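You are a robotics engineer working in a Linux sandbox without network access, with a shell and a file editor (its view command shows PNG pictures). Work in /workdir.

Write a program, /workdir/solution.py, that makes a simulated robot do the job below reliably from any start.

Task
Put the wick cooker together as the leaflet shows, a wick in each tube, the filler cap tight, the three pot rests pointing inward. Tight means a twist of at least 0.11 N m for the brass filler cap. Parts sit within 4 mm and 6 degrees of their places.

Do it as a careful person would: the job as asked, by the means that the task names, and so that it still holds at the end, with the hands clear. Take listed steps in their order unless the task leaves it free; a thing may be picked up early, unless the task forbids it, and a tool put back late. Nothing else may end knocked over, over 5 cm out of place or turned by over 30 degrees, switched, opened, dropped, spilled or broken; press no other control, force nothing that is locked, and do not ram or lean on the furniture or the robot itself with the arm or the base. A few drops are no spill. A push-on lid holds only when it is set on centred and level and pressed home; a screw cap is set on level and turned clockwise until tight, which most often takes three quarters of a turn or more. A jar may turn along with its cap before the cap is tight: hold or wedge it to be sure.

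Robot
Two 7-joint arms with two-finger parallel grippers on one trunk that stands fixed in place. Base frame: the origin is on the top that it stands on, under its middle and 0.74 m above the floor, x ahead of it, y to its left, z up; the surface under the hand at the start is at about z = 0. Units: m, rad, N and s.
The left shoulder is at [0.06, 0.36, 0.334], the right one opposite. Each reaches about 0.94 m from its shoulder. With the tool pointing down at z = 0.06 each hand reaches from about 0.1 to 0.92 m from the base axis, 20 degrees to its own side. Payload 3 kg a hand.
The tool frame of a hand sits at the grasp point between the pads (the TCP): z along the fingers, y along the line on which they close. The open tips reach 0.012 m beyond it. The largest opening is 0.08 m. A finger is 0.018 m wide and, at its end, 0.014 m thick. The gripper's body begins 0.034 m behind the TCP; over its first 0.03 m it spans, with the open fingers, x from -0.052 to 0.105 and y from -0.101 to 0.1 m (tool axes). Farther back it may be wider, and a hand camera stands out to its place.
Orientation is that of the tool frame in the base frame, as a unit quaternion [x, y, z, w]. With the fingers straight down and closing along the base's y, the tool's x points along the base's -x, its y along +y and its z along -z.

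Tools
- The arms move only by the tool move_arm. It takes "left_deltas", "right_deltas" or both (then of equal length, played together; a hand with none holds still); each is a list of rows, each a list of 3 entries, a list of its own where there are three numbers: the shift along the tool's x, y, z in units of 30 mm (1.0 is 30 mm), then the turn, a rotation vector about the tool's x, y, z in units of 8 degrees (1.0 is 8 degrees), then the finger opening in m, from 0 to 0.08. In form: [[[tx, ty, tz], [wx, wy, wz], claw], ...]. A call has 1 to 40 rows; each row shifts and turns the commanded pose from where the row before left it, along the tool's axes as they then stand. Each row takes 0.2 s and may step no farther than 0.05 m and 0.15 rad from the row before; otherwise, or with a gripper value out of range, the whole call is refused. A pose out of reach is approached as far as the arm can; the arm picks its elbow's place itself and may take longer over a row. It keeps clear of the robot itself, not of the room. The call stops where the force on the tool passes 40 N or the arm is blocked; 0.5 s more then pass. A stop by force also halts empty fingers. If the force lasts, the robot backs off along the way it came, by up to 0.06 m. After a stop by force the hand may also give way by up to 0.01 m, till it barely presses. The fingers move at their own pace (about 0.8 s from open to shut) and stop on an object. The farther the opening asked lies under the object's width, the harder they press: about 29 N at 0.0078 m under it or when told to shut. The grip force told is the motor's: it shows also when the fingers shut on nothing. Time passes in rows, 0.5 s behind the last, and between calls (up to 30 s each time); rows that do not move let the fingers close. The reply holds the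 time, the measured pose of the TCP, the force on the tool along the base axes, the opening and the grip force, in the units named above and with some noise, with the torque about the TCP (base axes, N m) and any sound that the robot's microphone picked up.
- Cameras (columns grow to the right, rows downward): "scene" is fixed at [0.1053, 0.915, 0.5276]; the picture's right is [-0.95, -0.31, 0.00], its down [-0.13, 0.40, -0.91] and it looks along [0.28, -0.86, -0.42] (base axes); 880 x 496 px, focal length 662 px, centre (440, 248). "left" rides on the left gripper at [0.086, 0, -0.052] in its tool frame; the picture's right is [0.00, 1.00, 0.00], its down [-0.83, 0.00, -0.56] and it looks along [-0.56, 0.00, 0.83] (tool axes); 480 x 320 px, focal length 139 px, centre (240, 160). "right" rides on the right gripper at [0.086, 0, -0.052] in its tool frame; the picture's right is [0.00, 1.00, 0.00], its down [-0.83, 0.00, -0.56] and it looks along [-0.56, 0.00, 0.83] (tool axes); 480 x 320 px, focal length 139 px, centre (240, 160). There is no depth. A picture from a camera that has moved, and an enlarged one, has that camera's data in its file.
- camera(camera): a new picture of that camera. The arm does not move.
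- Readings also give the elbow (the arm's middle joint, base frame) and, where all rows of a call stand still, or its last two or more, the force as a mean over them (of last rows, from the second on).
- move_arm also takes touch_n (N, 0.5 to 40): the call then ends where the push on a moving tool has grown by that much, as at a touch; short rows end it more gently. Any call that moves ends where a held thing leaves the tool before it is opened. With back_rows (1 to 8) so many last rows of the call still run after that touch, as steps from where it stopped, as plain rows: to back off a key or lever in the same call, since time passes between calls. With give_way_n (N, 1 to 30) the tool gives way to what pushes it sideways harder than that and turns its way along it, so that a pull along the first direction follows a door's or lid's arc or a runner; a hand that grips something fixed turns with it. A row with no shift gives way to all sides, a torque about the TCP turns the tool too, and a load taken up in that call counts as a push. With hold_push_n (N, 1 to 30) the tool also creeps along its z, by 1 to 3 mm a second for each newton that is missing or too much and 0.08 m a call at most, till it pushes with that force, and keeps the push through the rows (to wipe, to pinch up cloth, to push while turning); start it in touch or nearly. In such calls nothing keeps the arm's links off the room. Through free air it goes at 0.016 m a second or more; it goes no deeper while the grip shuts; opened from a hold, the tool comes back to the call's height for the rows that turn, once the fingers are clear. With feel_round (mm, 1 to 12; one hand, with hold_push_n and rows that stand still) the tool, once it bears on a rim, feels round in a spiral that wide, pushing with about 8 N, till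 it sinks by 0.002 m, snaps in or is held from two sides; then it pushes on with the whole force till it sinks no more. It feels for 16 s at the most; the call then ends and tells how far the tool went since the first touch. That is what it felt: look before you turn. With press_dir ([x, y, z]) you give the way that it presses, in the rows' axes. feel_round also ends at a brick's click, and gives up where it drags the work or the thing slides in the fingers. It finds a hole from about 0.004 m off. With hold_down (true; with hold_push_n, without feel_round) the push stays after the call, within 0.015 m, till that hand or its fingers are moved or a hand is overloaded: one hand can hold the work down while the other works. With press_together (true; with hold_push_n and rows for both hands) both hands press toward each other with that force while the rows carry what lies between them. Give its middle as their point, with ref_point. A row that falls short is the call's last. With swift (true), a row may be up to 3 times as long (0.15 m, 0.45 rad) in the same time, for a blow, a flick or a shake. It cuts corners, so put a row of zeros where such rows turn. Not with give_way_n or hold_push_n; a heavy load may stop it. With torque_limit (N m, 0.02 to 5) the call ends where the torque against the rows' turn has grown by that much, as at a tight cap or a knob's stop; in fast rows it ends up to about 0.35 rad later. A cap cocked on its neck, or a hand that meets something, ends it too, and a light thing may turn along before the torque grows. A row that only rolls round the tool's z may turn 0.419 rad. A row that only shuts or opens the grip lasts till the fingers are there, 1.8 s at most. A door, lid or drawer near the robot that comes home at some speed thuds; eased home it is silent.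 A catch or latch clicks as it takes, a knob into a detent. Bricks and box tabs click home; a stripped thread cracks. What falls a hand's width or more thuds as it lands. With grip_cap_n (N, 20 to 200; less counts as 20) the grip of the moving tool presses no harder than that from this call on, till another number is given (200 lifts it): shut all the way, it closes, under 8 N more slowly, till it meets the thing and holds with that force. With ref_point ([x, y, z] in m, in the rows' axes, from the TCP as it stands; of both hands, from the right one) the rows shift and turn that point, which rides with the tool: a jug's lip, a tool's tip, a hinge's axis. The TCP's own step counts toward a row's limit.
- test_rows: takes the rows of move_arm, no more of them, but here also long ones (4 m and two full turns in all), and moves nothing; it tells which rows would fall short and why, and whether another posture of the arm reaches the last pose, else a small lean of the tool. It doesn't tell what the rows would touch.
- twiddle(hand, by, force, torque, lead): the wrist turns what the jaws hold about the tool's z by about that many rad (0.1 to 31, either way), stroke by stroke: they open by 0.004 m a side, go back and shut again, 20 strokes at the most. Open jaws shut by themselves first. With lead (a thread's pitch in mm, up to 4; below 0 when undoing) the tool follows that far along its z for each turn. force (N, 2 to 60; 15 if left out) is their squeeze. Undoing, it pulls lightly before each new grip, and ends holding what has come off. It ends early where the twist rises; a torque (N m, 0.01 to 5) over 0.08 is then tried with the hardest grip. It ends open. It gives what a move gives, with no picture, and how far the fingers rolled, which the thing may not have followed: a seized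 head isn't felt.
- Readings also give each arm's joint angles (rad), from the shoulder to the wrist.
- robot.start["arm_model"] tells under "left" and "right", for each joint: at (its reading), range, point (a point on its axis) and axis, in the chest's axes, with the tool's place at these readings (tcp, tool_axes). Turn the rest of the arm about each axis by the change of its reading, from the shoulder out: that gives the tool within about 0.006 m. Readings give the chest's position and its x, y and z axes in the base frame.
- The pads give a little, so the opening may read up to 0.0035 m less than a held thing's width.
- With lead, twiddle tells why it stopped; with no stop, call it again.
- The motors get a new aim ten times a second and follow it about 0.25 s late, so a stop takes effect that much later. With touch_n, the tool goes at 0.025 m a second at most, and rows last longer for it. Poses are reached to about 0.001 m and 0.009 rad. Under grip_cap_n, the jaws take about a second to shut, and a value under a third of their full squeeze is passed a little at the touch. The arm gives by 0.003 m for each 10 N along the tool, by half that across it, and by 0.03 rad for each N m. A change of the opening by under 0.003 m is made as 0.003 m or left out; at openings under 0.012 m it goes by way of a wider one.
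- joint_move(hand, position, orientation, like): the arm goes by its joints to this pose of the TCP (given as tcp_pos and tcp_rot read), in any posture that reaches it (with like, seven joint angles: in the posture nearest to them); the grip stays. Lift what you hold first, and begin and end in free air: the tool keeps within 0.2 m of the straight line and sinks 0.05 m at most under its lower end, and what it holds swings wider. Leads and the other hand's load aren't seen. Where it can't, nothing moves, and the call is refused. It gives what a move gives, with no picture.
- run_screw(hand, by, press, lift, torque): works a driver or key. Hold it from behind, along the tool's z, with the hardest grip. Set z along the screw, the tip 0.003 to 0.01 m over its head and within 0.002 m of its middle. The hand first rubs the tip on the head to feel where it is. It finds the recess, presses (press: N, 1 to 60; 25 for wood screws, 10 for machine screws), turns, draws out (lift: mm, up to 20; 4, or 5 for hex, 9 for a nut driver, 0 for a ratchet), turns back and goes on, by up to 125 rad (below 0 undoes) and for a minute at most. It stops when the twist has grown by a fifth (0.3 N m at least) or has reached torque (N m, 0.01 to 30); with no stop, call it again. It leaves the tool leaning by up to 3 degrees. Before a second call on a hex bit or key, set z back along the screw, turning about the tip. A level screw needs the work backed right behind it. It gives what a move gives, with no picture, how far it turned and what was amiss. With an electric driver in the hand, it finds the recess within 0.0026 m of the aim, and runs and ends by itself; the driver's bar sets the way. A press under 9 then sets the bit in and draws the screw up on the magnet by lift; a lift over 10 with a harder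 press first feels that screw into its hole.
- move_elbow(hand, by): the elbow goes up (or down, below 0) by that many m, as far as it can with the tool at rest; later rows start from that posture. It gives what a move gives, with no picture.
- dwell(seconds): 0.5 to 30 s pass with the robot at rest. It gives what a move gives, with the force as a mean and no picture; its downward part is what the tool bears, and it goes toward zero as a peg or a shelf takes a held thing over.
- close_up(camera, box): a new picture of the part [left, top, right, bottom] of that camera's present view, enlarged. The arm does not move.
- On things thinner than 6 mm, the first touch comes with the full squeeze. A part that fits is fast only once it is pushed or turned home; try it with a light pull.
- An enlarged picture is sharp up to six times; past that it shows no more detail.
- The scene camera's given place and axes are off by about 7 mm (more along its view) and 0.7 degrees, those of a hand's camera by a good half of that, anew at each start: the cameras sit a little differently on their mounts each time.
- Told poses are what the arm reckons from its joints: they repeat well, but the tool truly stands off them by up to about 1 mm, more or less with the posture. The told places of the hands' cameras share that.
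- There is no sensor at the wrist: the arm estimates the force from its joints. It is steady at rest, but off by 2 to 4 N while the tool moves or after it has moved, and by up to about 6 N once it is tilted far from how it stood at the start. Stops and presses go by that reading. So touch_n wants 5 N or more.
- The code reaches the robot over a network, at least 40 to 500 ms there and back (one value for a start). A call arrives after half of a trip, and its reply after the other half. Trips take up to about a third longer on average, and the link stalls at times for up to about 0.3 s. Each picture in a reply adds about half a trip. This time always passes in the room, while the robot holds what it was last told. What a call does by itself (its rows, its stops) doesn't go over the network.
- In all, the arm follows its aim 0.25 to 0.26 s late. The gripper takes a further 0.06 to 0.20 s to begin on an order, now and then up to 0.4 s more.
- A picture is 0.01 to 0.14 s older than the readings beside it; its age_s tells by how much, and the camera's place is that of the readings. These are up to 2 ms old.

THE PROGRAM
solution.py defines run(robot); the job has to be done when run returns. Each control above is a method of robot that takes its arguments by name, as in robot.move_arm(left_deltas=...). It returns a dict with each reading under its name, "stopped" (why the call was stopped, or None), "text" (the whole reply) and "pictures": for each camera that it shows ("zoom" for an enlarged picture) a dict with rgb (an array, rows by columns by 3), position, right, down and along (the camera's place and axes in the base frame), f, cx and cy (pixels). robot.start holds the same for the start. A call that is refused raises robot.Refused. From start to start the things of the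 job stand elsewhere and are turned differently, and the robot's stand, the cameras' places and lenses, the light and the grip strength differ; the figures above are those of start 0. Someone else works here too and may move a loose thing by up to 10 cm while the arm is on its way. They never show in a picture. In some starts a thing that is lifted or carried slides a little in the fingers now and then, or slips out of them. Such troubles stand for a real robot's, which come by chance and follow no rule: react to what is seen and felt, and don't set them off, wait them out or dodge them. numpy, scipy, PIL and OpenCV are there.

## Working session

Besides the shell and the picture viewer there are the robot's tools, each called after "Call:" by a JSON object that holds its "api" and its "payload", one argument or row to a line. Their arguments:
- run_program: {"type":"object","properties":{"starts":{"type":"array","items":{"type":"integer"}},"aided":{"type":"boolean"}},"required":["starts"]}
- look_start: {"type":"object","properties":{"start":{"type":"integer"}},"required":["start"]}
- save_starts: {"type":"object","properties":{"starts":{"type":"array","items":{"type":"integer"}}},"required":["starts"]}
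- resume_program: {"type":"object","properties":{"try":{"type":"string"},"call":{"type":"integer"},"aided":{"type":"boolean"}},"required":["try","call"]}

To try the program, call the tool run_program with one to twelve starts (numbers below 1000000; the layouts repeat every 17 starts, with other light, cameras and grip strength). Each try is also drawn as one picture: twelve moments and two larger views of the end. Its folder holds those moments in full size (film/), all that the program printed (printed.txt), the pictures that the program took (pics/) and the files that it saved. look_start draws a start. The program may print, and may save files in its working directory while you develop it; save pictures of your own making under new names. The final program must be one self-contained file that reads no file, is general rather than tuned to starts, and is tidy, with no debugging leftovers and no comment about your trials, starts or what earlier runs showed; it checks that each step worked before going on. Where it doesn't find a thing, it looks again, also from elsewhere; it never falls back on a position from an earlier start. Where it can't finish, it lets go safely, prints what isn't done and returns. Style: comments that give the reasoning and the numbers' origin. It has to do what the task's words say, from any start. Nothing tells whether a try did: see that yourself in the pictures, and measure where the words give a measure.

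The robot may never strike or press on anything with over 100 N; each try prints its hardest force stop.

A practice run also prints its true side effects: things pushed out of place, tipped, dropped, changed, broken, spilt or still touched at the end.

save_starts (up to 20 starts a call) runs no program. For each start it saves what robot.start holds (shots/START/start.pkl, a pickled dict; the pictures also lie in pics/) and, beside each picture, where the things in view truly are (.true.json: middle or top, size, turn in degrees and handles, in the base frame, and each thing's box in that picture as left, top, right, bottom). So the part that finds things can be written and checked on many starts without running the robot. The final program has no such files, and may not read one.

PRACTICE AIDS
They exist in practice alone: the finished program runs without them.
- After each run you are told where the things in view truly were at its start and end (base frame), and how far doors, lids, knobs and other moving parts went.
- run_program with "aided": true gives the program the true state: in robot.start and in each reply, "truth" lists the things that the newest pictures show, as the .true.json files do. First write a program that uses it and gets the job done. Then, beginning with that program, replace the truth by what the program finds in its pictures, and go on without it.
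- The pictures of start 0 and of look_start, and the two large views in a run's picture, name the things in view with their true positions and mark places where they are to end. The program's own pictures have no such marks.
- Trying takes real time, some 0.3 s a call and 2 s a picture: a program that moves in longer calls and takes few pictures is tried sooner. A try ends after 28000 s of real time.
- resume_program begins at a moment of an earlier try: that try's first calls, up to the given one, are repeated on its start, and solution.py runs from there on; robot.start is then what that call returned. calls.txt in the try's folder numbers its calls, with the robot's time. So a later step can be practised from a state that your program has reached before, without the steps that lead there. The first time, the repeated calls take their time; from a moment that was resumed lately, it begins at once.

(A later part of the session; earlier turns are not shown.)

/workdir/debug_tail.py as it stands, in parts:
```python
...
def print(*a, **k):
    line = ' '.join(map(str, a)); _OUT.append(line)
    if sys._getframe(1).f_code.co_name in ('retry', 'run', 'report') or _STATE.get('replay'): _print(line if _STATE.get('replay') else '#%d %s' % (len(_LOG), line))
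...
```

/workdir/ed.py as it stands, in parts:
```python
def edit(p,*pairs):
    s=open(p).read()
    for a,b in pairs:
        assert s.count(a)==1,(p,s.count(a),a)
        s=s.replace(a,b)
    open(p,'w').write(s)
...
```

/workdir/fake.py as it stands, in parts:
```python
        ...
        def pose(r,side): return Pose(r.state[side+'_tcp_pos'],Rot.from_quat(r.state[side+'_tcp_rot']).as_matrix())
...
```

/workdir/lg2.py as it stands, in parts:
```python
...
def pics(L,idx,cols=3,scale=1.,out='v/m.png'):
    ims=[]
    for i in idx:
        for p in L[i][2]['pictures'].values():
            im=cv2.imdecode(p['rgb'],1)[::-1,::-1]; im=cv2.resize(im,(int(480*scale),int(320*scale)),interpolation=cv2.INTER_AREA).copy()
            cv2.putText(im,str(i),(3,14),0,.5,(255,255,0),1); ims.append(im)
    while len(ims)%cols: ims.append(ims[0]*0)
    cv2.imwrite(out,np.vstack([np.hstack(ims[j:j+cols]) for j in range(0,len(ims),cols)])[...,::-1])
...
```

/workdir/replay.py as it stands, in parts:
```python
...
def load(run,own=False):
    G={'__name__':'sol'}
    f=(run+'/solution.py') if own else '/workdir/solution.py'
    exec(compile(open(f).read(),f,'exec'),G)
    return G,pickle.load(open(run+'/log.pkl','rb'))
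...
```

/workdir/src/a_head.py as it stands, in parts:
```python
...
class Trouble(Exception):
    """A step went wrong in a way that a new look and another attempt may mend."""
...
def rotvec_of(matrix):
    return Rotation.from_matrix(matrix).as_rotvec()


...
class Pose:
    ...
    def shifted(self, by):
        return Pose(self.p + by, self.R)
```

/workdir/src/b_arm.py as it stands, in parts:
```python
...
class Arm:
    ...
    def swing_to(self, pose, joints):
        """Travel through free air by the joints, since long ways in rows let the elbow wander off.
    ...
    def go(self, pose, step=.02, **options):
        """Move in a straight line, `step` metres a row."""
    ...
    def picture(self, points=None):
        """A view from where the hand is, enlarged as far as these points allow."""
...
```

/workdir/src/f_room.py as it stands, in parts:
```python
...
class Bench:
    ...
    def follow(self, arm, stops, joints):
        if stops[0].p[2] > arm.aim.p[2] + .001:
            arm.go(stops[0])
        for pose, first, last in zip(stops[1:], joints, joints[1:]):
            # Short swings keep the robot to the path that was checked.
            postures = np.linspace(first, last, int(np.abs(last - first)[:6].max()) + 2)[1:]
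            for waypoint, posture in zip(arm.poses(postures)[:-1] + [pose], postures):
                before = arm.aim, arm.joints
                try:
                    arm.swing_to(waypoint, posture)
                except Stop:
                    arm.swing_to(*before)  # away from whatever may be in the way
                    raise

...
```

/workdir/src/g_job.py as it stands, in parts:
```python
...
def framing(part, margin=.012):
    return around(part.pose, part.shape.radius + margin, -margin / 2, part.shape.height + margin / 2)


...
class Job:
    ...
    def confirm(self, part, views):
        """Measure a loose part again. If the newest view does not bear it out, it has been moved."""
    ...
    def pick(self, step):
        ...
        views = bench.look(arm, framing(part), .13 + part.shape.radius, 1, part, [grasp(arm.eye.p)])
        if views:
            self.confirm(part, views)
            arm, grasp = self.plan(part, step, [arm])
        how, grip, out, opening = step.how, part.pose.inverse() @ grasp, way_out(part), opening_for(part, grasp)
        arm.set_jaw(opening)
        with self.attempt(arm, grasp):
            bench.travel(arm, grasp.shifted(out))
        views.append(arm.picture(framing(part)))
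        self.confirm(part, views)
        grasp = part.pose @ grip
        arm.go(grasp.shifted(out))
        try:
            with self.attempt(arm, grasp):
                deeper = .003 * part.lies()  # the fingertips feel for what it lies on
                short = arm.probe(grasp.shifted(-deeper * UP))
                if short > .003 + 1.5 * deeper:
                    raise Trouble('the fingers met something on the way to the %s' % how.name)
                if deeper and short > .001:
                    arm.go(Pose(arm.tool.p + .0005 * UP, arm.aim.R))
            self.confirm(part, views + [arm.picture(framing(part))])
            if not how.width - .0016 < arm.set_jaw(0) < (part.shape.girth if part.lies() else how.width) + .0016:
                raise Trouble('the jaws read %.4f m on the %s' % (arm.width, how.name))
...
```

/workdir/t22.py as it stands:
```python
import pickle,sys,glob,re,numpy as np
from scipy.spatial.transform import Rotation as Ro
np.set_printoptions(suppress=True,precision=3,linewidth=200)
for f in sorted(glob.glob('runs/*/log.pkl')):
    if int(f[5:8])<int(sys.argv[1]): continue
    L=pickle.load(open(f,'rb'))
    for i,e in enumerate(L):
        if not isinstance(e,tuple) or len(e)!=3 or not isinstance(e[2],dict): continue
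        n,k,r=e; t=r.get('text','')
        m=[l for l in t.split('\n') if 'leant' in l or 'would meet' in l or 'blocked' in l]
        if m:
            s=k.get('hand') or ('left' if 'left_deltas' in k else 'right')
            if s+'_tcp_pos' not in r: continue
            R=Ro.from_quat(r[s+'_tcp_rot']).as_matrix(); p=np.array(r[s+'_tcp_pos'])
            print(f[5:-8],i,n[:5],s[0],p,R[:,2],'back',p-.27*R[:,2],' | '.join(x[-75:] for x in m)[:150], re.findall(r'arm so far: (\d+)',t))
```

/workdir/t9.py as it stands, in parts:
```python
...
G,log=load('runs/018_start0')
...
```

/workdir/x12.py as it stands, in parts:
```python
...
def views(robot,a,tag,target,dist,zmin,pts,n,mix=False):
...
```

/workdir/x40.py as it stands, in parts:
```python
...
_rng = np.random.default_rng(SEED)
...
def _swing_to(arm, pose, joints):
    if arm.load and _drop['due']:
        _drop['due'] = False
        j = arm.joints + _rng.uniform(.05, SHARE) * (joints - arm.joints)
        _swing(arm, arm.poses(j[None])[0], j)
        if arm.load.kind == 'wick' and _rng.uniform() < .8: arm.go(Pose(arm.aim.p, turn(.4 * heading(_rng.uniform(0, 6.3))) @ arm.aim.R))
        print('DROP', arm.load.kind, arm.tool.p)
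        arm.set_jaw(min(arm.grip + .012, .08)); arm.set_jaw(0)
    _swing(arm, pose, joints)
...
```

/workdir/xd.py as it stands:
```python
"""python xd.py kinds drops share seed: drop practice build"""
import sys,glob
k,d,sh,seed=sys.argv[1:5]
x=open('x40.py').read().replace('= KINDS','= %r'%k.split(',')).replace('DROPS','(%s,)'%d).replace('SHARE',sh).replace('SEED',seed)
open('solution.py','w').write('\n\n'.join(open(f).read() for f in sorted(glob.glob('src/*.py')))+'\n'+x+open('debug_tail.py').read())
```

View /workdir/v/m.png

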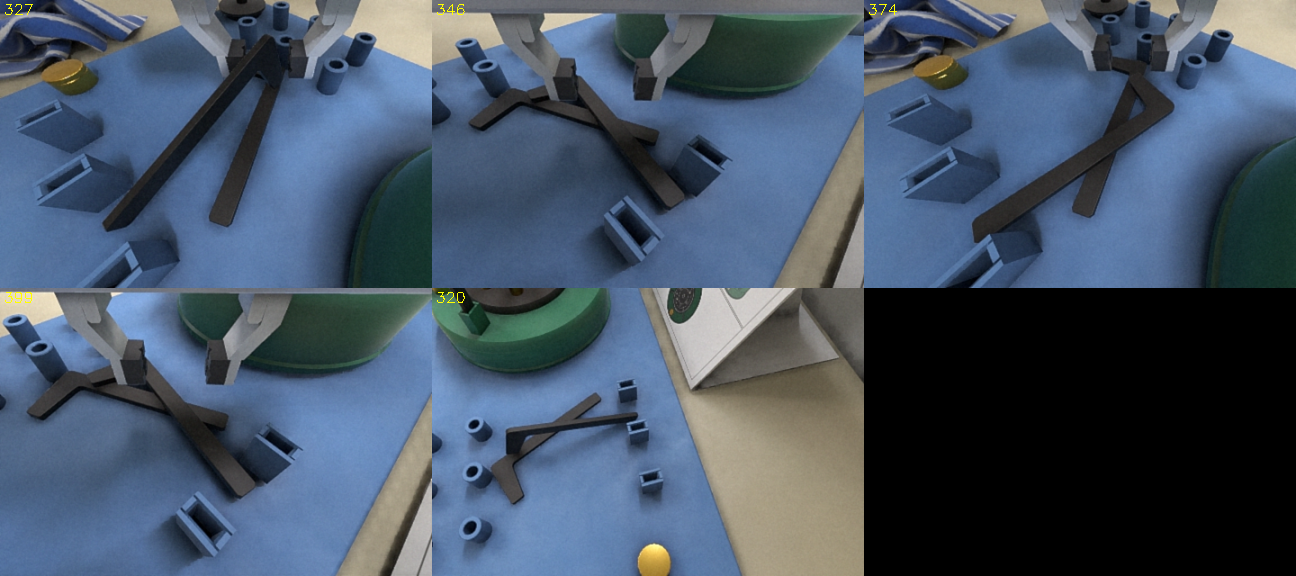

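```bash
cd /workdir && cat ed.py && python - <<'E'
from ed import edit
edit('src/g_job.py',
("""        views.append(arm.picture(framing(part)))
        self.confirm(part, views)
        grasp = part.pose @ grip
        arm.go(grasp.shifted(out))
""","""        views.append(arm.picture(framing(part)))
        self.confirm(part, views)
        if np.linalg.norm(rotvec_of(grasp.R.T @ part.pose.R @ grip.R)) > .15:  # the clearance was found for another pose
            raise Trouble('the %s is turned otherwise than it seemed' % how.name)
        grasp = part.pose @ grip
        arm.go(grasp.shifted(out))
"""))
edit('src/f_room.py',
("""            arm.go(stops[0])
        for pose""","""            try:
                arm.go(stops[0])
            except Stop:  # the elbow may have strayed; by the joints it comes back upright
                arm.swing_to(stops[0], joints[0])
        for pose"""))
edit('x40.py',("and _rng.uniform() < .8: ","and 1: "))
E
python xd.py wick,rest 0,1,2,6 0.6 2
```

```text
def edit(p,*pairs):
    s=open(p).read()
    for a,b in pairs:
        assert s.count(a)==1,(p,s.count(a),a)
        s=s.replace(a,b)
    open(p,'w').write(s)
def swap(p,a,b,new):
    """replace from the start of a up to the start of b (None: to the end)"""
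    s=open(p).read(); assert s.count(a)==1,(a,s.count(a)); i=s.index(a); j=len(s) if b is None else s.index(b,i+1)
    open(p,'w').write(s[:i]+new+s[j:])
```

Call:
{"api": "run_program", "payload": {
  "starts": [0],
  "aided": true
}}

```text
start 0: the program ran to its end; ended at 1740 s after 706 calls; force stops 0; side effects: none; picture: runs/038_start0/film.png
truly, at the start (base frame, m): green fuel tank middle [0.362, 0.068, 0.062], turned -90.0 degrees; cotton wick middle [0.252, -0.102, 0.041], turned -90.0 degrees; cotton wick middle [0.252, -0.15, 0.041], turned -90.0 degrees; cotton wick middle [0.252, -0.198, 0.041], turned -90.0 degrees; cotton wick middle [0.302, -0.102, 0.041], turned -90.0 degrees; cotton wick middle [0.302, -0.15, 0.041], turned -90.0 degrees; cotton wick middle [0.302, -0.198, 0.041], turned -90.0 degrees; narrow burner sleeve middle [0.311, 0.404, 0.051], turned -13.0 degrees; wide burner sleeve middle [0.281, 0.271, 0.051], turned 110.0 degrees; wind shield middle [0.432, 0.278, 0.054], turned -90.0 degrees; flame spreader middle [0.257, -0.258, 0.021], turned -87.0 degrees; iron pot rest middle [0.438, -0.097, 0.072], turned 0.0 degrees; iron pot rest middle [0.438, -0.147, 0.072], turned 0.0 degrees; iron pot rest middle [0.439, -0.197, 0.072], turned 0.0 degrees; brass filler cap middle [0.443, -0.26, 0.016], turned 75.0 degrees; leaflet middle [0.627, 0.105, 0.133], turned -90.0 degrees
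truly, at the end (base frame, m): green fuel tank middle [0.362, 0.068, 0.062], turned -90.0 degrees; cotton wick middle [0.329, 0.05, 0.106], turned -91.0 degrees; cotton wick middle [0.362, 0.03, 0.106], turned -149.0 degrees; cotton wick middle [0.394, 0.049, 0.106], turned -30.0 degrees; cotton wick middle [0.329, -0.073, 0.012], turned -58.0 degrees; cotton wick middle [0.298, -0.045, 0.012], turned -73.0 degrees; cotton wick middle [0.36, -0.144, 0.012], turned 147.0 degrees; narrow burner sleeve middle [0.311, 0.404, 0.051], turned -13.0 degrees; wide burner sleeve middle [0.281, 0.271, 0.051], turned 110.0 degrees; wind shield middle [0.432, 0.278, 0.054], turned -90.0 degrees; flame spreader middle [0.257, -0.258, 0.021], turned -87.0 degrees; iron pot rest middle [0.328, 0.126, 0.127], turned 119.0 degrees; iron pot rest middle [0.352, 0.05, 0.089], turned -120.0 degrees; iron pot rest middle [0.394, -0.206, 0.026], turned -73.0 degrees; brass filler cap middle [0.443, -0.26, 0.016], turned 75.0 degrees
#78 Trying again: a part slipped out of the left hand.
#136 Trying again: a part slipped out of the left hand.
#191 Trying again: a part slipped out of the left hand.
#240 Trying again: the other hand could not take the wick over.
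#241 Trying again: the other hand could not take the wick over.
#247 Trying again: the wick needs another grip.
#274 Trying again: the other hand could not take the wick over.
#275 Trying again: the other hand could not take the wick over.
#281 FAILED wick the wick needs another grip
#302 Trying again: the wick is turned otherwise than it seemed.
#317 Trying again: the other hand could not take the wick over.
#318 Trying again: the other hand could not take the wick over.
#324 Trying again: the wick needs another grip.
#334 Trying again: no wick was found within reach.
#362 FAILED wick the wick is turned otherwise than it seemed
#373 Trying again: the fingers met something on the way to the wick.
#399 Trying again: the left arm stopped (it fell short).
#414 Trying again: the wick is not where it was.
#428 Trying again: the wick is not where it was.
#443 Trying again: the wick is not where it was.
#452 FAILED wick no wick was found within reach
#467 Trying again: a part slipped out of the right hand.
#553 Trying again: the pot rest did not go into its seat.
#568 Trying again: the pot rest did not go into its seat.
#573 Trying again: the pot rest needs another grip.
#592 Trying again: the fingers met something on the way to the pot rest.
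#615 Trying again: the jaws read 0.0000 m on the pot rest.
#630 FAILED rest the pot rest is turned otherwise than it seemed
#637 Trying again: the pot rest is not where it was.
#650 Trying again: the pot rest is turned otherwise than it seemed.
#707 calls 707 t 1739 cpu 502
```

```bash
cd /workdir && sed -n '/== wick  call 22/,/== rest/p' runs/038_start0/debug.txt | grep -v "locate" | cut -c1-160 | head -90
```

```text
== wick  call 226 t 485 cpu 94
  plan left [ 0.2716 -0.0527  0.0231] lean -24 yaw -162
    fit #228 confirm wick n1 sup 0.95 d [0.2 0.0 -0.2] [-0.   0.1 -0.2] tilt 90.1 err [0.7 -0.4 -0.8] true tilt 90
  plan left [ 0.2734 -0.0533  0.0229] lean -20 yaw -161
    fit #232 confirm wick n1 sup 0.96 d [-0.2 0.2 -0.8] [ 0.1 -0.2  0.1] tilt 89.8 err [-0.9 -0.1 -1.0] true tilt 90
   STOP 234 move_arm stopped in row 9 (left hand): the force on the tool changed by as much as was asked; the commanded pose now lies on the row's line, as far 
    fit #236 confirm wick n1 sup 0.94 d [0.1 -0.1 -0.5] [-0.   0.   0.2] tilt 90.0 err [-0.6 -0.4 -0.8] true tilt 90
  picked call 239 w 0.0078
    fit #239 hand_over wick n1 sup 0.88 d [0.5 0.0 0.9] [ 0.  -4.3 -0.1] tilt 94.3 err [-1.1 -0.2 -1.7] true tilt 90
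Trying again: the other hand could not take the wick over.
== wick  call 240 t 516 cpu 102
    fit #240 hand_over wick n1 sup 0.91 d [-0.0 -0.0 0.4] [ 0.1 -0.7  0.1] tilt 95.0 err [-1.2 -0.2 -2.5] true tilt 90
Trying again: the other hand could not take the wick over.
== wick  call 241 t 516 cpu 103
Trying again: the wick needs another grip.
== wick  call 247 t 533 cpu 103
  scan [ 0.2943 -0.0459  0.    ]
  plan left [ 0.2763 -0.0512  0.023 ] lean -22 yaw -164
    fit #262 confirm wick n1 sup 0.75 d [0.1 -0.1 -0.2] [-0.   0.1  0. ] tilt 90.1 err [6.2 1.3 0.2] true tilt 90
  plan left [ 0.2779 -0.0512  0.0229] lean -20 yaw -162
    fit #266 confirm wick n1 sup 0.94 d [0.0 0.0 -0.1] [-0.   0.1 -0.1] tilt 90.1 err [0.1 -0.6 0.4] true tilt 90
    fit #270 confirm wick n1 sup 0.94 d [0.1 -0.1 -0.3] [-0.1  0.2  0.1] tilt 90.2 err [-0.4 -1.0 -0.1] true tilt 90
  picked call 273 w 0.0078
    fit #273 hand_over wick n1 sup 0.87 d [0.7 0.0 0.5] [ 0.  -4.1 -0.2] tilt 94.1 err [-0.7 -0.8 -2.6] true tilt 90
Trying again: the other hand could not take the wick over.
== wick  call 274 t 602 cpu 124
    fit #274 hand_over wick n1 sup 0.88 d [-0.1 -0.0 0.4] [ 0.1 -0.5  0.1] tilt 94.6 err [-0.7 -0.8 -3.2] true tilt 90
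Trying again: the other hand could not take the wick over.
== wick  call 275 t 602 cpu 125
FAILED wick the wick needs another grip
== wick  call 281 t 619 cpu 125
  scan [ 0.2956 -0.0462  0.    ]
  plan left [ 0.2756 -0.0521  0.0229] lean -20 yaw -163
    fit #296 confirm wick n1 sup 0.91 d [0.4 -0.1 0.2] [ 0.1 -0.6 -0.4] tilt 97.8 err [3.6 -2.1 -5.9] true tilt 90
  plan left [ 0.2789 -0.0533  0.0234] lean -32 yaw -166
    fit #301 confirm wick n1 sup 0.88 d [-0.0 0.1 -0.1] [-0.   0.   0.1] tilt 90.0 err [-0.8 -0.2 0.4] true tilt 90
Trying again: the wick is turned otherwise than it seemed.
== wick  call 302 t 680 cpu 147
  plan left [ 0.2719 -0.0533  0.0229] lean -20 yaw -163
    fit #305 confirm wick n1 sup 0.87 d [0.0 -0.1 -0.2] [-0.   0.  -0.1] tilt 90.0 err [-0.7 -0.8 0.3] true tilt 90
  plan left [ 0.2721 -0.0542  0.0229] lean -20 yaw -162
    fit #309 confirm wick n1 sup 0.91 d [-0.2 0.0 -0.6] [ 0. -0.  0.] tilt 90.0 err [-0.7 -0.2 -0.2] true tilt 90
   STOP 311 move_arm stopped in row 9 (left hand): the force on the tool changed by as much as was asked; the commanded pose now lies on the row's line, as far 
    fit #313 confirm wick n1 sup 0.87 d [-0.2 -0.1 0.1] [-0.1  0.4  0.1] tilt 90.5 err [0.8 0.2 0.6] true tilt 90
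  picked call 316 w 0.0078
    fit #316 hand_over wick n1 sup 0.87 d [-0.6 0.0 0.4] [-0.3 -4.8  0.1] tilt 94.9 err [-0.7 -0.5 -2.5] true tilt 90
Trying again: the other hand could not take the wick over.
== wick  call 317 t 712 cpu 152
    fit #317 hand_over wick n1 sup 0.90 d [0.1 -0.0 -0.1] [ 0.  -0.1  0.1] tilt 95.0 err [-0.6 -0.5 -2.4] true tilt 90
Trying again: the other hand could not take the wick over.
== wick  call 318 t 712 cpu 152
Trying again: the wick needs another grip.
== wick  call 324 t 729 cpu 152
  scan [ 0.2973 -0.0456  0.    ]
Trying again: no wick was found within reach.
== wick  call 334 t 747 cpu 177
  scan [ 0.5292 -0.0511  0.    ]
  scan [ 0.5308 -0.0116  0.    ]
  scan [ 0.5239 -0.0069  0.    ]
  plan left [ 0.3144 -0.0685  0.0228] lean -19 yaw -134
    fit #357 confirm wick n1 sup 0.61 d [0.1 0.2 0.0] [0.1 0.2 0.6] tilt 100.2 err [3.4 1.6 -5.3] true tilt 90
  plan left [ 0.3127 -0.0739  0.0219] lean -10 yaw -133
    fit #361 confirm wick n1 sup 0.96 d [-0.0 -0.0 -0.1] [ 0.  -0.1  0. ] tilt 89.9 err [0.3 -0.4 -0.6] true tilt 90
FAILED wick the wick is turned otherwise than it seemed
== wick  call 362 t 863 cpu 218
  plan left [ 0.3141 -0.0655  0.0205] lean 0 yaw 48
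    fit #364 confirm wick n1 sup 0.72 d [0.1 0.0 -0.1] [-0.  0.  0.] tilt 90.0 err [-1.5 0.1 -0.6] true tilt 90
  plan left [ 0.3197 -0.0719  0.0205] lean -0 yaw 48
    fit #368 confirm wick n1 sup 0.89 d [0.1 -0.1 0.1] [ 0.1 -0.2  0. ] tilt 89.7 err [0.4 0.4 -0.7] true tilt 90
   STOP 370 move_arm stopped in row 8 (left hand): the force on the tool changed by as much as was asked; the commanded pose now lies on the row's line, as far 
Trying again: the fingers met something on the way to the wick.
== wick  call 373 t 891 cpu 223
  scan [ 0.3284 -0.0695  0.    ]
  plan left [ 0.3123 -0.0695  0.0228] lean -20 yaw -133
    fit #387 confirm wick n1 sup 0.82 d [0.1 -0.0 -0.1] [-0.   0.  -0.1] tilt 90.0 err [0.4 -0.4 -0.7] true tilt 90
  plan left [ 0.3206 -0.0733  0.0229] lean -20 yaw -132
    fit #391 confirm wick n1 sup 0.86 d [-0.4 -0.2 -0.3] [ 0.  -0.1  0.1] tilt 89.9 err [-0.5 -0.6 -0.7] true tilt 90
   STOP 393 move_arm stopped in row 9 (left hand): the force on the tool changed by as much as was asked; the commanded pose now lies on the row's line, as far 
    fit #395 confirm wick n1 sup 0.76 d [-0.1 -0.0 -0.2] [ 0.  -0.1  0. ] tilt 89.9 err [-0.5 -0.7 -0.8] true tilt 90
Trying again: the left arm stopped (it fell short).
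== wick  call 399 t 957 cpu 240
  scan [ 0.3276 -0.0707  0.    ]
  plan left [ 0.3207 -0.0734  0.0229] lean -20 yaw -132
    fit #413 confirm wick n1 sup 0.25 d [0.1 -0.3 -0.2] [ 0.  -0.1  0.1] tilt 81.4 err [-0.2 4.1 3.9] true tilt 90
Trying again: the wick is not where it was.
== wick  call 414 t 1006 cpu 260
  scan [ 0.3287 -0.0686  0.    ]
  plan left [ 0.3232 -0.0738  0.0228] lean -20 yaw -133
    fit #427 confirm wick n1 sup 0.35 d [-0.3 -0.0 -0.2] [-0.   0.1 -0.1] tilt 90.1 err [-2.4 6.3 0.2] true tilt 90
Trying again: the wick is not where it was.
```

```bash
cd /workdir && sed -n '/== rest  call 4[5-9]/,$p' runs/038_start0/debug.txt | grep -v "locate" | cut -c1-150 | sed -n '28,110p'
```

```text
    fit #500 see_tank tank n2 sup 0.83 d [-0.0 0.3 -0.2] [-0.  -0.  -0.1] tilt 0.0 err [2.5 -1.9 -0.8] true tilt 0
   STOP 502 move_arm stopped in row 9 (right hand): the force on the tool changed by as much as was asked; the commanded pose now lies on the row's li
    fit #506 sits_right rest n1 sup 0.62 d [0.0 -0.0 -0.1] [-1.1 -1.3 -0.3] tilt 1.7 err [-23.1 -41.8 37.0] true tilt 83
== rest  call 507 t 1244 cpu 349
  plan right [ 0.4535 -0.1995  0.128 ] lean -1 yaw 178
    fit #508 confirm rest n1 sup 0.69 d [0.0 0.0 -0.0] [-0.   0.   0.2] tilt 1.4 err [-0.3 -1.3 0.6] true tilt 2
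  plan right [ 0.4536 -0.1973  0.1279] lean -1 yaw -180
    fit #511 confirm rest n1 sup 0.85 d [-0.2 -0.0 0.2] [-0.2 -0.3 -0.2] tilt 3.6 err [2.4 1.0 0.1] true tilt 2
    fit #514 confirm rest n1 sup 0.84 d [-0.5 -0.0 0.4] [ 0.  -0.3 -0.2] tilt 3.6 err [1.9 1.2 0.3] true tilt 2
  picked call 517 w 0.0052
    fit #520 measure_load rest n2 sup 0.81 d [-0.0 -0.0 -0.0] [-0.2  0.  -0.1] tilt 2.4 err [0.4 0.1 -0.4] true tilt 1
    fit #520 measure_load rest n2 sup 0.83 d [-0.0 -0.0 -0.0] [-0.2  0.  -0.1] tilt 2.3 err [0.4 0.1 -0.5] true tilt 1
    fit #520 measure_load rest n2 sup 0.77 d [0.0 -0.1 0.0] [-0.2 -0.  -0.6] tilt 0.2 err [2.8 0.3 -8.9] true tilt 1
    fit #520 measure_load rest n2 sup 0.77 d [0.0 -0.1 0.0] [-0.2 -0.  -0.2] tilt 0.2 err [2.8 0.2 -13.1] true tilt 1
    fit #520 measure_load rest n2 sup 0.72 d [-0.0 -0.1 -0.0] [-0.2  0.   0.1] tilt 3.7 err [7.4 -0.1 -18.7] true tilt 1
    fit #522 see_tank tank n2 sup 0.52 d [-0.1 3.5 0.0] [ 0.   0.  -0.4] tilt 0.0 err [2.4 1.6 -0.8] true tilt 0
    fit #525 measure_load rest n2 sup 0.78 d [0.0 -0.1 -0.0] [-0.  -0.  -0.5] tilt 0.2 err [0.8 0.1 -0.4] true tilt 1
    fit #525 measure_load rest n2 sup 0.85 d [0.0 -0.1 -0.0] [ 0.  -0.  -0.7] tilt 0.2 err [0.8 0.2 -0.5] true tilt 1
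    fit #525 measure_load rest n2 sup 0.89 d [0.0 -0.1 0.0] [ 0.1 -0.  -0.7] tilt 1.5 err [-1.1 0.2 -8.4] true tilt 1
    fit #525 measure_load rest n2 sup 0.90 d [0.0 -0.1 0.0] [ 0.2 -0.  -0.3] tilt 2.3 err [-2.1 -0.1 -12.3] true tilt 1
    fit #525 measure_load rest n2 sup 0.73 d [0.0 -0.0 -0.0] [-0. -0.  0.] tilt 3.2 err [4.8 -0.2 -18.7] true tilt 1
    fit #527 see_tank tank n2 sup 0.82 d [-1.7 1.7 -0.1] [-0.  -0.   0.3] tilt 0.0 err [0.7 3.3 -0.9] true tilt 0
    fit #530 measure_load rest n2 sup 0.86 d [-0.0 -0.0 -0.0] [-0.1  0.  -0.2] tilt 0.3 err [-1.4 0.7 -8.6] true tilt 3
    fit #530 measure_load rest n2 sup 0.85 d [-0.0 0.0 -0.0] [-0.1  0.   0.2] tilt 0.3 err [-1.4 0.5 -12.8] true tilt 3
    fit #530 measure_load rest n2 sup 0.78 d [0.0 0.1 -0.0] [-0.1 -0.   0.3] tilt 0.3 err [-1.4 0.4 -17.1] true tilt 3
    fit #530 measure_load rest n2 sup 0.72 d [-0.0 0.0 0.0] [-0.1  0.  -0.1] tilt 0.3 err [-1.4 0.6 -21.3] true tilt 3
    fit #530 measure_load rest n2 sup 0.77 d [-0.0 -0.0 -0.0] [-0.1  0.   0. ] tilt 2.9 err [3.0 0.7 -25.4] true tilt 3
    fit #532 see_tank tank n2 sup 0.82 d [-0.4 0.4 -0.1] [ 0. -0. -0.] tilt 0.0 err [0.3 3.7 -1.0] true tilt 0
    fit #536 measure_load rest n2 sup 0.90 d [0.0 -0.0 0.0] [-0.3 -0.  -0.1] tilt 0.3 err [-0.7 0.8 -8.3] true tilt 3
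    fit #536 measure_load rest n2 sup 0.93 d [-0.0 -0.0 -0.0] [-0.3  0.   0.4] tilt 0.5 err [-1.7 0.7 -12.3] true tilt 3
    fit #536 measure_load rest n2 sup 0.91 d [0.0 -0.1 0.0] [-0.3 -0.   0.7] tilt 1.2 err [-2.6 0.6 -16.2] true tilt 3
    fit #536 measure_load rest n2 sup 0.88 d [-0.0 -0.0 -0.0] [0.1 0.  0.1] tilt 1.9 err [-3.6 0.4 -20.2] true tilt 3
    fit #536 measure_load rest n2 sup 0.96 d [0.0 -0.2 0.0] [-0.2 -0.   0.2] tilt 3.0 err [-5.3 0.9 -27.7] true tilt 3
    fit #538 see_tank tank n2 sup 0.85 d [-0.4 -0.1 0.0] [ 0. -0.  0.] tilt 0.0 err [-0.0 3.6 -0.9] true tilt 0
    fit #541 measure_load rest n2 sup 0.91 d [0.0 -0.1 0.0] [ 0.  -0.   0.2] tilt 0.3 err [-1.4 0.4 -12.0] true tilt 4
    fit #541 measure_load rest n2 sup 0.93 d [0.0 -0.1 0.0] [ 0.  -0.   0.6] tilt 0.7 err [-2.2 0.3 -16.0] true tilt 4
    fit #541 measure_load rest n2 sup 1.00 d [0.0 -0.2 0.0] [ 0.  -0.   0.3] tilt 1.3 err [-3.1 0.5 -20.0] true tilt 4
    fit #543 see_tank tank n2 sup 0.85 d [0.4 -0.3 -0.0] [ 0. -0.  0.] tilt 0.0 err [0.4 3.3 -1.0] true tilt 0
    fit #546 measure_load rest n2 sup 1.00 d [0.0 -0.1 0.0] [ 0.1 -0.   0.2] tilt 0.1 err [-3.4 1.3 -20.4] true tilt 5
    fit #548 see_tank tank n2 sup 0.82 d [-0.2 0.5 -0.0] [ 0. -0. -0.] tilt 0.0 err [0.2 3.8 -1.0] true tilt 0
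   STOP 550 move_arm stopped in row 10 (right hand): the force on the tool changed by as much as was asked; the commanded pose now lies on the row's l
Trying again: the pot rest did not go into its seat.
== rest  call 553 t 1312 cpu 360
    fit #555 measure_load rest n2 sup 0.99 d [0.0 -0.0 0.0] [ 0.1 -0.   0.1] tilt 0.3 err [-3.4 0.5 -20.7] true tilt 5
    fit #557 see_tank tank n2 sup 0.86 d [0.5 -0.0 -0.0] [ 0. -0. -0.] tilt 0.0 err [0.6 3.8 -1.0] true tilt 0
    fit #561 measure_load rest n2 sup 0.98 d [-0.0 -0.0 -0.0] [0. 0. 0.] tilt 0.0 err [-3.6 0.1 -20.7] true tilt 5
    fit #563 see_tank tank n2 sup 0.85 d [-0.5 -0.4 -0.0] [ 0. -0.  0.] tilt 0.0 err [0.1 3.4 -1.1] true tilt 0
   STOP 565 move_arm stopped in row 10 (right hand): the force on the tool changed by as much as was asked; the commanded pose now lies on the row's l
Trying again: the pot rest did not go into its seat.
== rest  call 568 t 1334 cpu 361
   STOP 570 move_arm stopped in row 13 (right hand): the force on the tool changed by as much as was asked; the commanded pose now lies on the row's l
Trying again: the pot rest needs another grip.
== rest  call 573 t 1348 cpu 361
  scan [ 0.4578 -0.1967  0.    ]
  plan left [ 0.4003 -0.1509  0.0205] lean 0 yaw -129
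    fit #583 confirm rest n1 sup 0.92 d [0.0 -0.0 -0.0] [-0.  0.  0.] tilt 87.7 err [0.8 -0.7 -2.1] true tilt 90
  plan left [ 0.3986 -0.1514  0.0208] lean 2 yaw -128
    fit #587 confirm rest n1 sup 0.84 d [-0.2 -0.2 -0.0] [ 0.  0. -0.] tilt 90.3 err [-0.5 -0.8 -0.5] true tilt 90
   STOP 589 move_arm stopped in row 8 (left hand): the force on the tool changed by as much as was asked; the commanded pose now lies on the row's lin
Trying again: the fingers met something on the way to the pot rest.
== rest  call 592 t 1415 cpu 393
  scan [ 0.4029 -0.1448  0.    ]
  plan right [ 0.3974 -0.1523  0.0206] lean -1 yaw -128
    fit #603 confirm rest n1 sup 0.77 d [0.0 -0.0 -0.1] [-0.  0. -0.] tilt 90.3 err [2.4 -2.5 -1.1] true tilt 90
  plan right [ 0.3984 -0.1516  0.0206] lean -0 yaw -128
    fit #607 confirm rest n1 sup 0.86 d [0.1 0.1 0.6] [-0.1 -0.8 -0.1] tilt 90.9 err [4.3 -0.4 8.4] true tilt 90
   STOP 609 move_arm stopped in row 9 (right hand): the force on the tool changed by as much as was asked; the commanded pose now lies on the row's li
    fit #611 confirm rest n1 sup 0.74 d [0.2 0.0 0.4] [-0.1  0.   0.1] tilt 90.2 err [4.8 -0.6 8.6] true tilt 90
Trying again: the jaws read 0.0000 m on the pot rest.
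== rest  call 615 t 1496 cpu 427
  scan [ 0.4047 -0.1427  0.    ]
   STOP 615 move_arm stopped in row 4 (right hand): the arm was blocked; the commanded pose is now the measured one
  plan right [ 0.398  -0.1536  0.0205] lean 0 yaw -128
    fit #625 confirm rest n1 sup 0.79 d [0.0 -0.0 0.3] [-0.3 -0.4 -0. ] tilt 90.0 err [1.4 1.5 -5.2] true tilt 90
  plan right [ 0.4019 -0.1512  0.0205] lean 0 yaw -128
    fit #629 confirm rest n1 sup 0.58 d [-0.2 0.2 -0.1] [ 0.  -0.  -0.1] tilt 90.6 err [2.6 4.4 -16.8] true tilt 90
FAILED rest the pot rest is turned otherwise than it seemed
== rest  call 630 t 1556 cpu 457
  plan right [ 0.403  -0.1485  0.0206] lean -1 yaw -128
    fit #632 confirm rest n1 sup 0.71 d [0.0 0.1 -0.1] [-0.1  0.   0.1] tilt 87.5 err [-0.1 9.7 -19.2] true tilt 90
  plan right [ 0.4003 -0.1421  0.0209] lean 2 yaw -127
    fit #636 confirm rest n1 sup 0.28 d [-0.0 0.0 0.1] [-0.   0.1 -0.1] tilt 87.0 err [-0.2 9.9 -19.2] true tilt 90
Trying again: the pot rest is not where it was.
```

```bash
cd /workdir && cat t40.py t41.py; cat t46.py
```

```text
"""replay a run with its own program and dump the job's state at given calls: python t40.py RUN:START call..."""
import sys,glob,pickle,numpy as np,replay
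run=glob.glob('runs/'+sys.argv[1].replace(':','_start'))[0]; stops=sorted(map(int,sys.argv[2:]))
G,log=replay.load(run,True); G['_print']=lambda *a:None
jobs=[]; init=G['Job'].__init__
def i2(j,r): jobs.append(j); init(j,r)
G['Job'].__init__=i2
class R(replay.Replayer):
    def __getattr__(s,name):
        f=replay.Replayer.__getattr__(s,name)
        def call(**kw):
            if s.i in stops:
                j=jobs[0]; b=j.bench; P=lambda p:p and (p.p,p.R)
                pickle.dump(dict(board=P(b.board),tank=P(b.tank.pose),holders=b.holders,floor=b.floor,parts=[(p.kind,P(p.pose),P(p.seat),p.lost) for p in b.parts],call=s.i),open('v/state_%s_%d.pkl'%(sys.argv[1].replace(':','_'),s.i),'wb'))
                print('saved',s.i)
                if s.i==stops[-1]: raise replay.Diverged('done')
            return f(**kw)
        return call
R.__name__='Replayer'
try: G['run'](R(log))
except replay.Diverged as e: print(e)
"""job from a saved state, with the current library"""
import pickle,numpy as np,t24
def job(G,name,call):
    r=t24.Run(G,name); st=pickle.load(open('v/state_%s_%d.pkl'%(name.replace(':','_'),call),'rb'))
    class Robot: start=t24.unpack(r.L[0][2])
    j=G['Job'](Robot); b=j.bench; P=lambda p:p and G['Pose'](*p)
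    b.board=P(st['board']); b.tank=G['Part']('tank',P(st['tank'])); b.holders=st['holders']; b.floor=st['floor']
    for k,p,s,l in st['parts']:
        part=G['Part'](k,P(p)); part.seat,part.lost=P(s),l; b.parts.append(part)
    return j,r
"""how often a part that lies at random on the board can be planned for"""
import sys,fake,numpy as np
from scipy.spatial import KDTree
def tweak(G,board,parts):
    rng=np.random.default_rng(s); Pose,turn,UP,Part=G['Pose'],G['turn'],G['UP'],G['Part']
    Job=G['Job']; ch=Job.choose
    def c2(j,step):
        L=j.loose(step.kind); b=j.bench
        if step.kind in G['FALLS_AS'] and len(L)==1:
            p=L[0]; keep=p.pose; res=[]
            pts=np.vstack([t.skin() for t in b.things() if t is not p]+[b.holders]); tree=KDTree(pts[pts[:,2]<.07][:,:2])
            while len(res)<30:
                at=keep.p*[1,1,0]+np.r_[rng.normal(0,.05,2),0]; at[2]=b.ground(at)+p.shape.flat
                p.pose=Pose(at,turn(UP*rng.uniform(0,6.3))@turn([rng.choice([-1,1])*np.pi/2,0,0]))@Pose(-p.shape.height/2*UP)
                if at[2]>.045 or tree.query(p.skin()[:,:2])[0].min()<.003: continue
                r=j.plan_fallen(p,step,j.arms); res.append(r[0].side[0] if r else '-')
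                if not r and V: print('   ',step.kind,board.inverse()(at).round(3),(p.pose.R[:,2]@board.R).round(2))
            print(s,step.kind,''.join(res)); p.pose=keep
        return ch(j,step)
    Job.choose=c2
V='v' in sys.argv
for s in map(int,[a for a in sys.argv[1:] if a!='v']): fake.dry(s,tweak=tweak)
```

```bash
cd /workdir && python lg2.py 038:0 368 371 | cut -c1-170; python lg2.py 038:0 393 399 | cut -c1-170; python lg2.py 038:0 587 590 | cut -c1-170;python lg2.py 038:0 614 616 | cut -c1-170; python t22.py 38 | cut -c1-220; python - <<'E'
import lg2,pickle
L=pickle.load(open('runs/038_start0/log.pkl','rb'))
lg2.pics(L,[228,236,239,368,395,413,427,587,611],3,.9)
E
```

```text
368 close_up []
369 move_ l 1 {} [ 0.3219 -0.0714  0.0497] z [-0.003  0.001 -1.   ] F [0.8, -0.5, -0.2] w 0.0307 
370 move_ l 9 {'touch_n': 6.0} [ 0.3219 -0.0721  0.0283] z [-0.003  0.001 -1.   ] F [-0.6, -1.0, -0.3] w 0.0307 stopped in row 8 (left hand): the force on the tool change
371 move_ l 1 {} [ 0.322  -0.0721  0.0286] z [-0.003  0.001 -1.   ] F [-0.6, -1.0, -0.3] w 0.0307 
393 move_ l 9 {'touch_n': 6.0} [ 0.3202 -0.0746  0.0244] z [ 0.225  0.257 -0.94 ] F [0.9, 0.4, -1.8] w 0.0307 stopped in row 9 (left hand): the force on the tool changed 
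394 move_ l 1 {} [ 0.3202 -0.0746  0.0255] z [ 0.225  0.257 -0.94 ] F [0.7, -0.3, -2.8] w 0.0307 
395 close_up []
396 move_ l 1 {} [ 0.32   -0.0764  0.0308] z [ 0.226  0.251 -0.941] F [-2.2, 0.2, 10.6] w 0.0 
397 move_ l 1 {} [ 0.32   -0.0764  0.0311] z [ 0.226  0.251 -0.941] F [0.1, 0.2, -1.4] w 0.0311 
398 move_ l 5 {} [ 0.3194 -0.0751  0.0547] z [ 0.224  0.259 -0.939] F [0.5, -0.4, -2.0] w 0.0311 
399 move_ l 6 {} [ 0.3198 -0.0747  0.1297] z [ 0.224  0.259 -0.939] F [1.1, -0.3, -1.3] w 0.0311 
587 close_up []
588 move_ l 1 {} [ 0.3979 -0.151   0.0496] z [ 0.024 -0.013 -1.   ] F [1.2, -1.8, -1.2] w 0.0211 
589 move_ l 9 {'touch_n': 6.0} [ 0.3982 -0.151   0.0297] z [ 0.021 -0.012 -1.   ] F [1.0, -1.8, 1.1] w 0.0211 stopped in row 8 (left hand): the force on the tool changed 
590 move_ l 1 {} [ 0.3981 -0.1511  0.0297] z [ 0.022 -0.013 -1.   ] F [1.0, -2.0, 0.6] w 0.0211 
614 move_ r 5 {} [ 0.4006 -0.1486  0.0553] z [-0.065  0.062 -0.996] F [-0.5, 0.2, 1.1] w 0.0211 
615 move_ r 8 {} [ 0.4008 -0.1474  0.0875] z [-0.064  0.062 -0.996] F [0.9, 0.6, 0.2] w 0.0211 stopped in row 4 (right hand): the arm was blocked; the comm
616 joint r 0 {} [ 0.4001 -0.1484  0.1603] z [-0.064  0.064 -0.996] F [-0.6, -0.7, -0.5] w 0.0211 
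038_start0 615 move_ r [ 0.401 -0.147  0.087] [-0.064  0.062 -0.996] back [ 0.418 -0.164  0.356] the right forearm leant on something, up to 21 N | ight hand): the arm was blocked; the commanded pose is now the measured 
038_start0 616 joint r [ 0.4   -0.148  0.16 ] [-0.064  0.064 -0.996] back [ 0.417 -0.166  0.429] the right forearm leant on something, up to 19 N []
```

View /workdir/v/m.png

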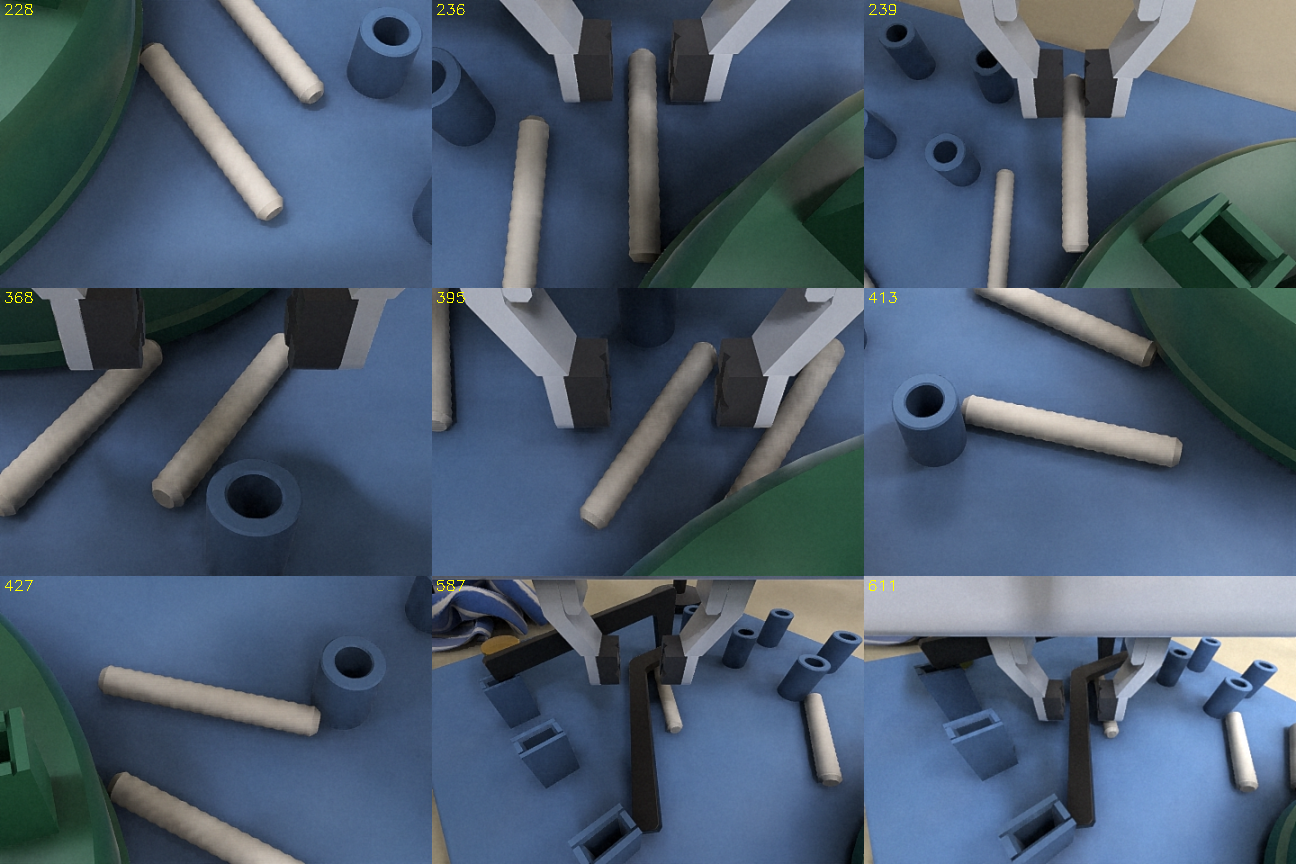

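```bash
cd /workdir && python - <<'E'
import pickle,numpy as np
np.set_printoptions(suppress=True,precision=3)
for run,idx in (('038_start0',[604,605,606,609,613,614,615,616]),('037_start0',[397,398,400,403,404,360,363,365])):
    L=pickle.load(open('runs/%s/log.pkl'%run,'rb'))
    for i in idx:
        r=L[i][2]
        if 'right_elbow' in r: print(i,L[i][0][:5],r['right_elbow'],r['right_joint angles'],'L',r['left_elbow'],r['left_tcp_pos'])
E
sed -n '/== wick  call 399/,/== wick  call 414/p' runs/038_start0/debug.txt | cut -c1-150
```

```text
604 move_ [0.1131, -0.323, 0.654] [0.543, -0.056, 0.047, 2.705, 0.012, 0.492, 1.892] L [0.096, 0.3431, 0.658] [0.3233, 0.2166, 0.8046]
605 joint [0.124, -0.3219, 0.652] [0.63, -0.024, -0.079, 2.738, 0.003, 0.426, -3.496] L [0.096, 0.3431, 0.658] [0.3233, 0.2167, 0.8046]
606 move_ [0.2022, -0.285, 0.6182] [0.44, 0.258, 0.087, 2.707, -0.11, 0.176, -3.412] L [0.096, 0.3431, 0.658] [0.3233, 0.2167, 0.8046]
609 move_ [0.245, -0.3202, 0.6001] [0.051, 0.375, 0.384, 2.655, -0.307, 0.18, -3.327] L [0.096, 0.3431, 0.658] [0.3233, 0.2167, 0.8046]
613 move_ [0.245, -0.319, 0.6] [0.052, 0.375, 0.384, 2.655, -0.309, 0.182, -3.325] L [0.096, 0.3431, 0.658] [0.3233, 0.2166, 0.8046]
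614 move_ [0.219, -0.329, 0.6169] [-0.058, 0.283, 0.515, 2.681, -0.222, 0.253, -3.386] L [0.096, 0.3431, 0.658] [0.3234, 0.2166, 0.8046]
615 move_ [0.2328, -0.435, 0.6011] [-0.827, 0.473, 1.182, 2.642, -0.824, 0.496, -2.955] L [0.096, 0.3431, 0.658] [0.3234, 0.2167, 0.8046]
616 joint [0.103, -0.3339, 0.6569] [0.543, -0.101, -0.002, 2.704, 0.164, 0.567, -3.643] L [0.096, 0.3431, 0.658] [0.3233, 0.2166, 0.8046]
397 joint [0.133, -0.3039, 0.6479] [0.634, 0.03, 0.026, 2.667, -0.096, 0.443, -1.649] L [0.0959, 0.3441, 0.6581] [0.3229, 0.2163, 0.8042]
398 move_ [0.1962, -0.2579, 0.6131] [0.646, 0.291, -0.005, 2.635, -0.183, 0.211, -1.573] L [0.0959, 0.3441, 0.6581] [0.3229, 0.2163, 0.8042]
400 move_ [0.2968, -0.4112, 0.5531] [-0.452, 0.639, 0.775, 2.782, -0.265, -0.34, -1.977] L [0.0959, 0.3441, 0.6581] [0.323, 0.2162, 0.8042]
403 move_ [0.282, -0.4181, 0.5671] [-0.529, 0.586, 0.848, 2.803, -0.3, -0.295, -1.927] L [0.0959, 0.3441, 0.6581] [0.323, 0.2162, 0.8041]
404 move_ [0.245, -0.4349, 0.592] [-0.756, 0.501, 1.08, 2.84, -0.367, -0.19, -1.822] L [0.0959, 0.3441, 0.6581] [0.3228, 0.2164, 0.8041]
360 move_ [0.0959, -0.33, 0.6569] [0.567, -0.112, 0.079, 2.784, 0.014, 0.469, -0.677] L [0.0962, 0.34, 0.6579] [0.3235, 0.2161, 0.8044]
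363 move_ [0.174, -0.267, 0.6261] [0.695, 0.211, -0.014, 2.784, -0.003, 0.18, -3.215] L [0.0962, 0.34, 0.6579] [0.3235, 0.2162, 0.8045]
365 move_ [0.1389, -0.212, 0.6142] [1.295, 0.298, -0.452, 2.63, -0.7, 0.571, -2.372] L [0.0962, 0.34, 0.6579] [0.3234, 0.2162, 0.8045]
== wick  call 399 t 957 cpu 240
  scan [ 0.3276 -0.0707  0.    ]
    fit #408 locate wick n3 sup 0.71 d [-4.2 -0.3 -0.4] [-0.  -3.2  2. ] tilt 86.8 err [-3.6 -3.3 -0.9] true tilt 90
    fit #408 locate wick n3 sup 0.69 d [0.2 -0.1 0.1] [ 0. -0. -0.] tilt 90.0 err [-3.4 -3.4 -0.4] true tilt 90
    fit #408 locate wick n3 sup 0.72 d [-3.1 -0.9 -2.4] [-0.  -1.9  1.8] tilt 88.1 err [-1.7 -1.9 -1.9] true tilt 90
    fit #408 locate wick n3 sup 0.56 d [-0.7 0.5 -0.1] [-0.  0.  0.] tilt 90.0 err [-2.4 -1.4 0.4] true tilt 90
    fit #408 locate wick n3 sup 0.66 d [-0.1 -0.5 -7.5] [ 0.  -4.2 -1. ] tilt 85.8 err [-0.2 -0.2 1.0] true tilt 90
    fit #408 locate wick n3 sup 0.57 d [-0.1 0.2 0.0] [ 0.  -0.   0.2] tilt 90.0 err [-0.3 -0.1 0.5] true tilt 90
    fit #408 locate wick n3 sup 0.57 d [5.5 -1.0 -1.6] [-0.   1.8 -0.8] tilt 91.8 err [116.7 6.8 -55.1] true tilt 0
    fit #408 locate wick n3 sup 0.54 d [-1.0 0.7 2.5] [-0.  -9.3 -3.1] tilt 126.6 err [122.7 -74.4 -67.3] true tilt 0
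    fit #408 locate wick n3 sup 0.39 d [6.1 -0.2 0.4] [-0.   0.1 -5.3] tilt 90.1 err [-12.4 -16.3 -0.1] true tilt 90
    fit #408 locate wick n3 sup 0.39 d [0.2 0.2 0.1] [ 0.  -0.  -0.5] tilt 90.0 err [-12.2 -16.2 -0.4] true tilt 90
  plan left [ 0.3207 -0.0734  0.0229] lean -20 yaw -132
    fit #413 locate wick n1 sup 0.51 d [1.3 -0.3 1.2] [-0.  -4.3  3.3] tilt 85.7 err [0.6 2.7 1.6] true tilt 90
    fit #413 locate wick n1 sup 0.40 d [-0.3 -2.6 -0.1] [ 0. -0. -0.] tilt 90.0 err [0.4 0.1 0.4] true tilt 90
    fit #413 confirm wick n1 sup 0.25 d [0.1 -0.3 -0.2] [ 0.  -0.1  0.1] tilt 81.4 err [-0.2 4.1 3.9] true tilt 90
Trying again: the wick is not where it was.
== wick  call 414 t 1006 cpu 260
```

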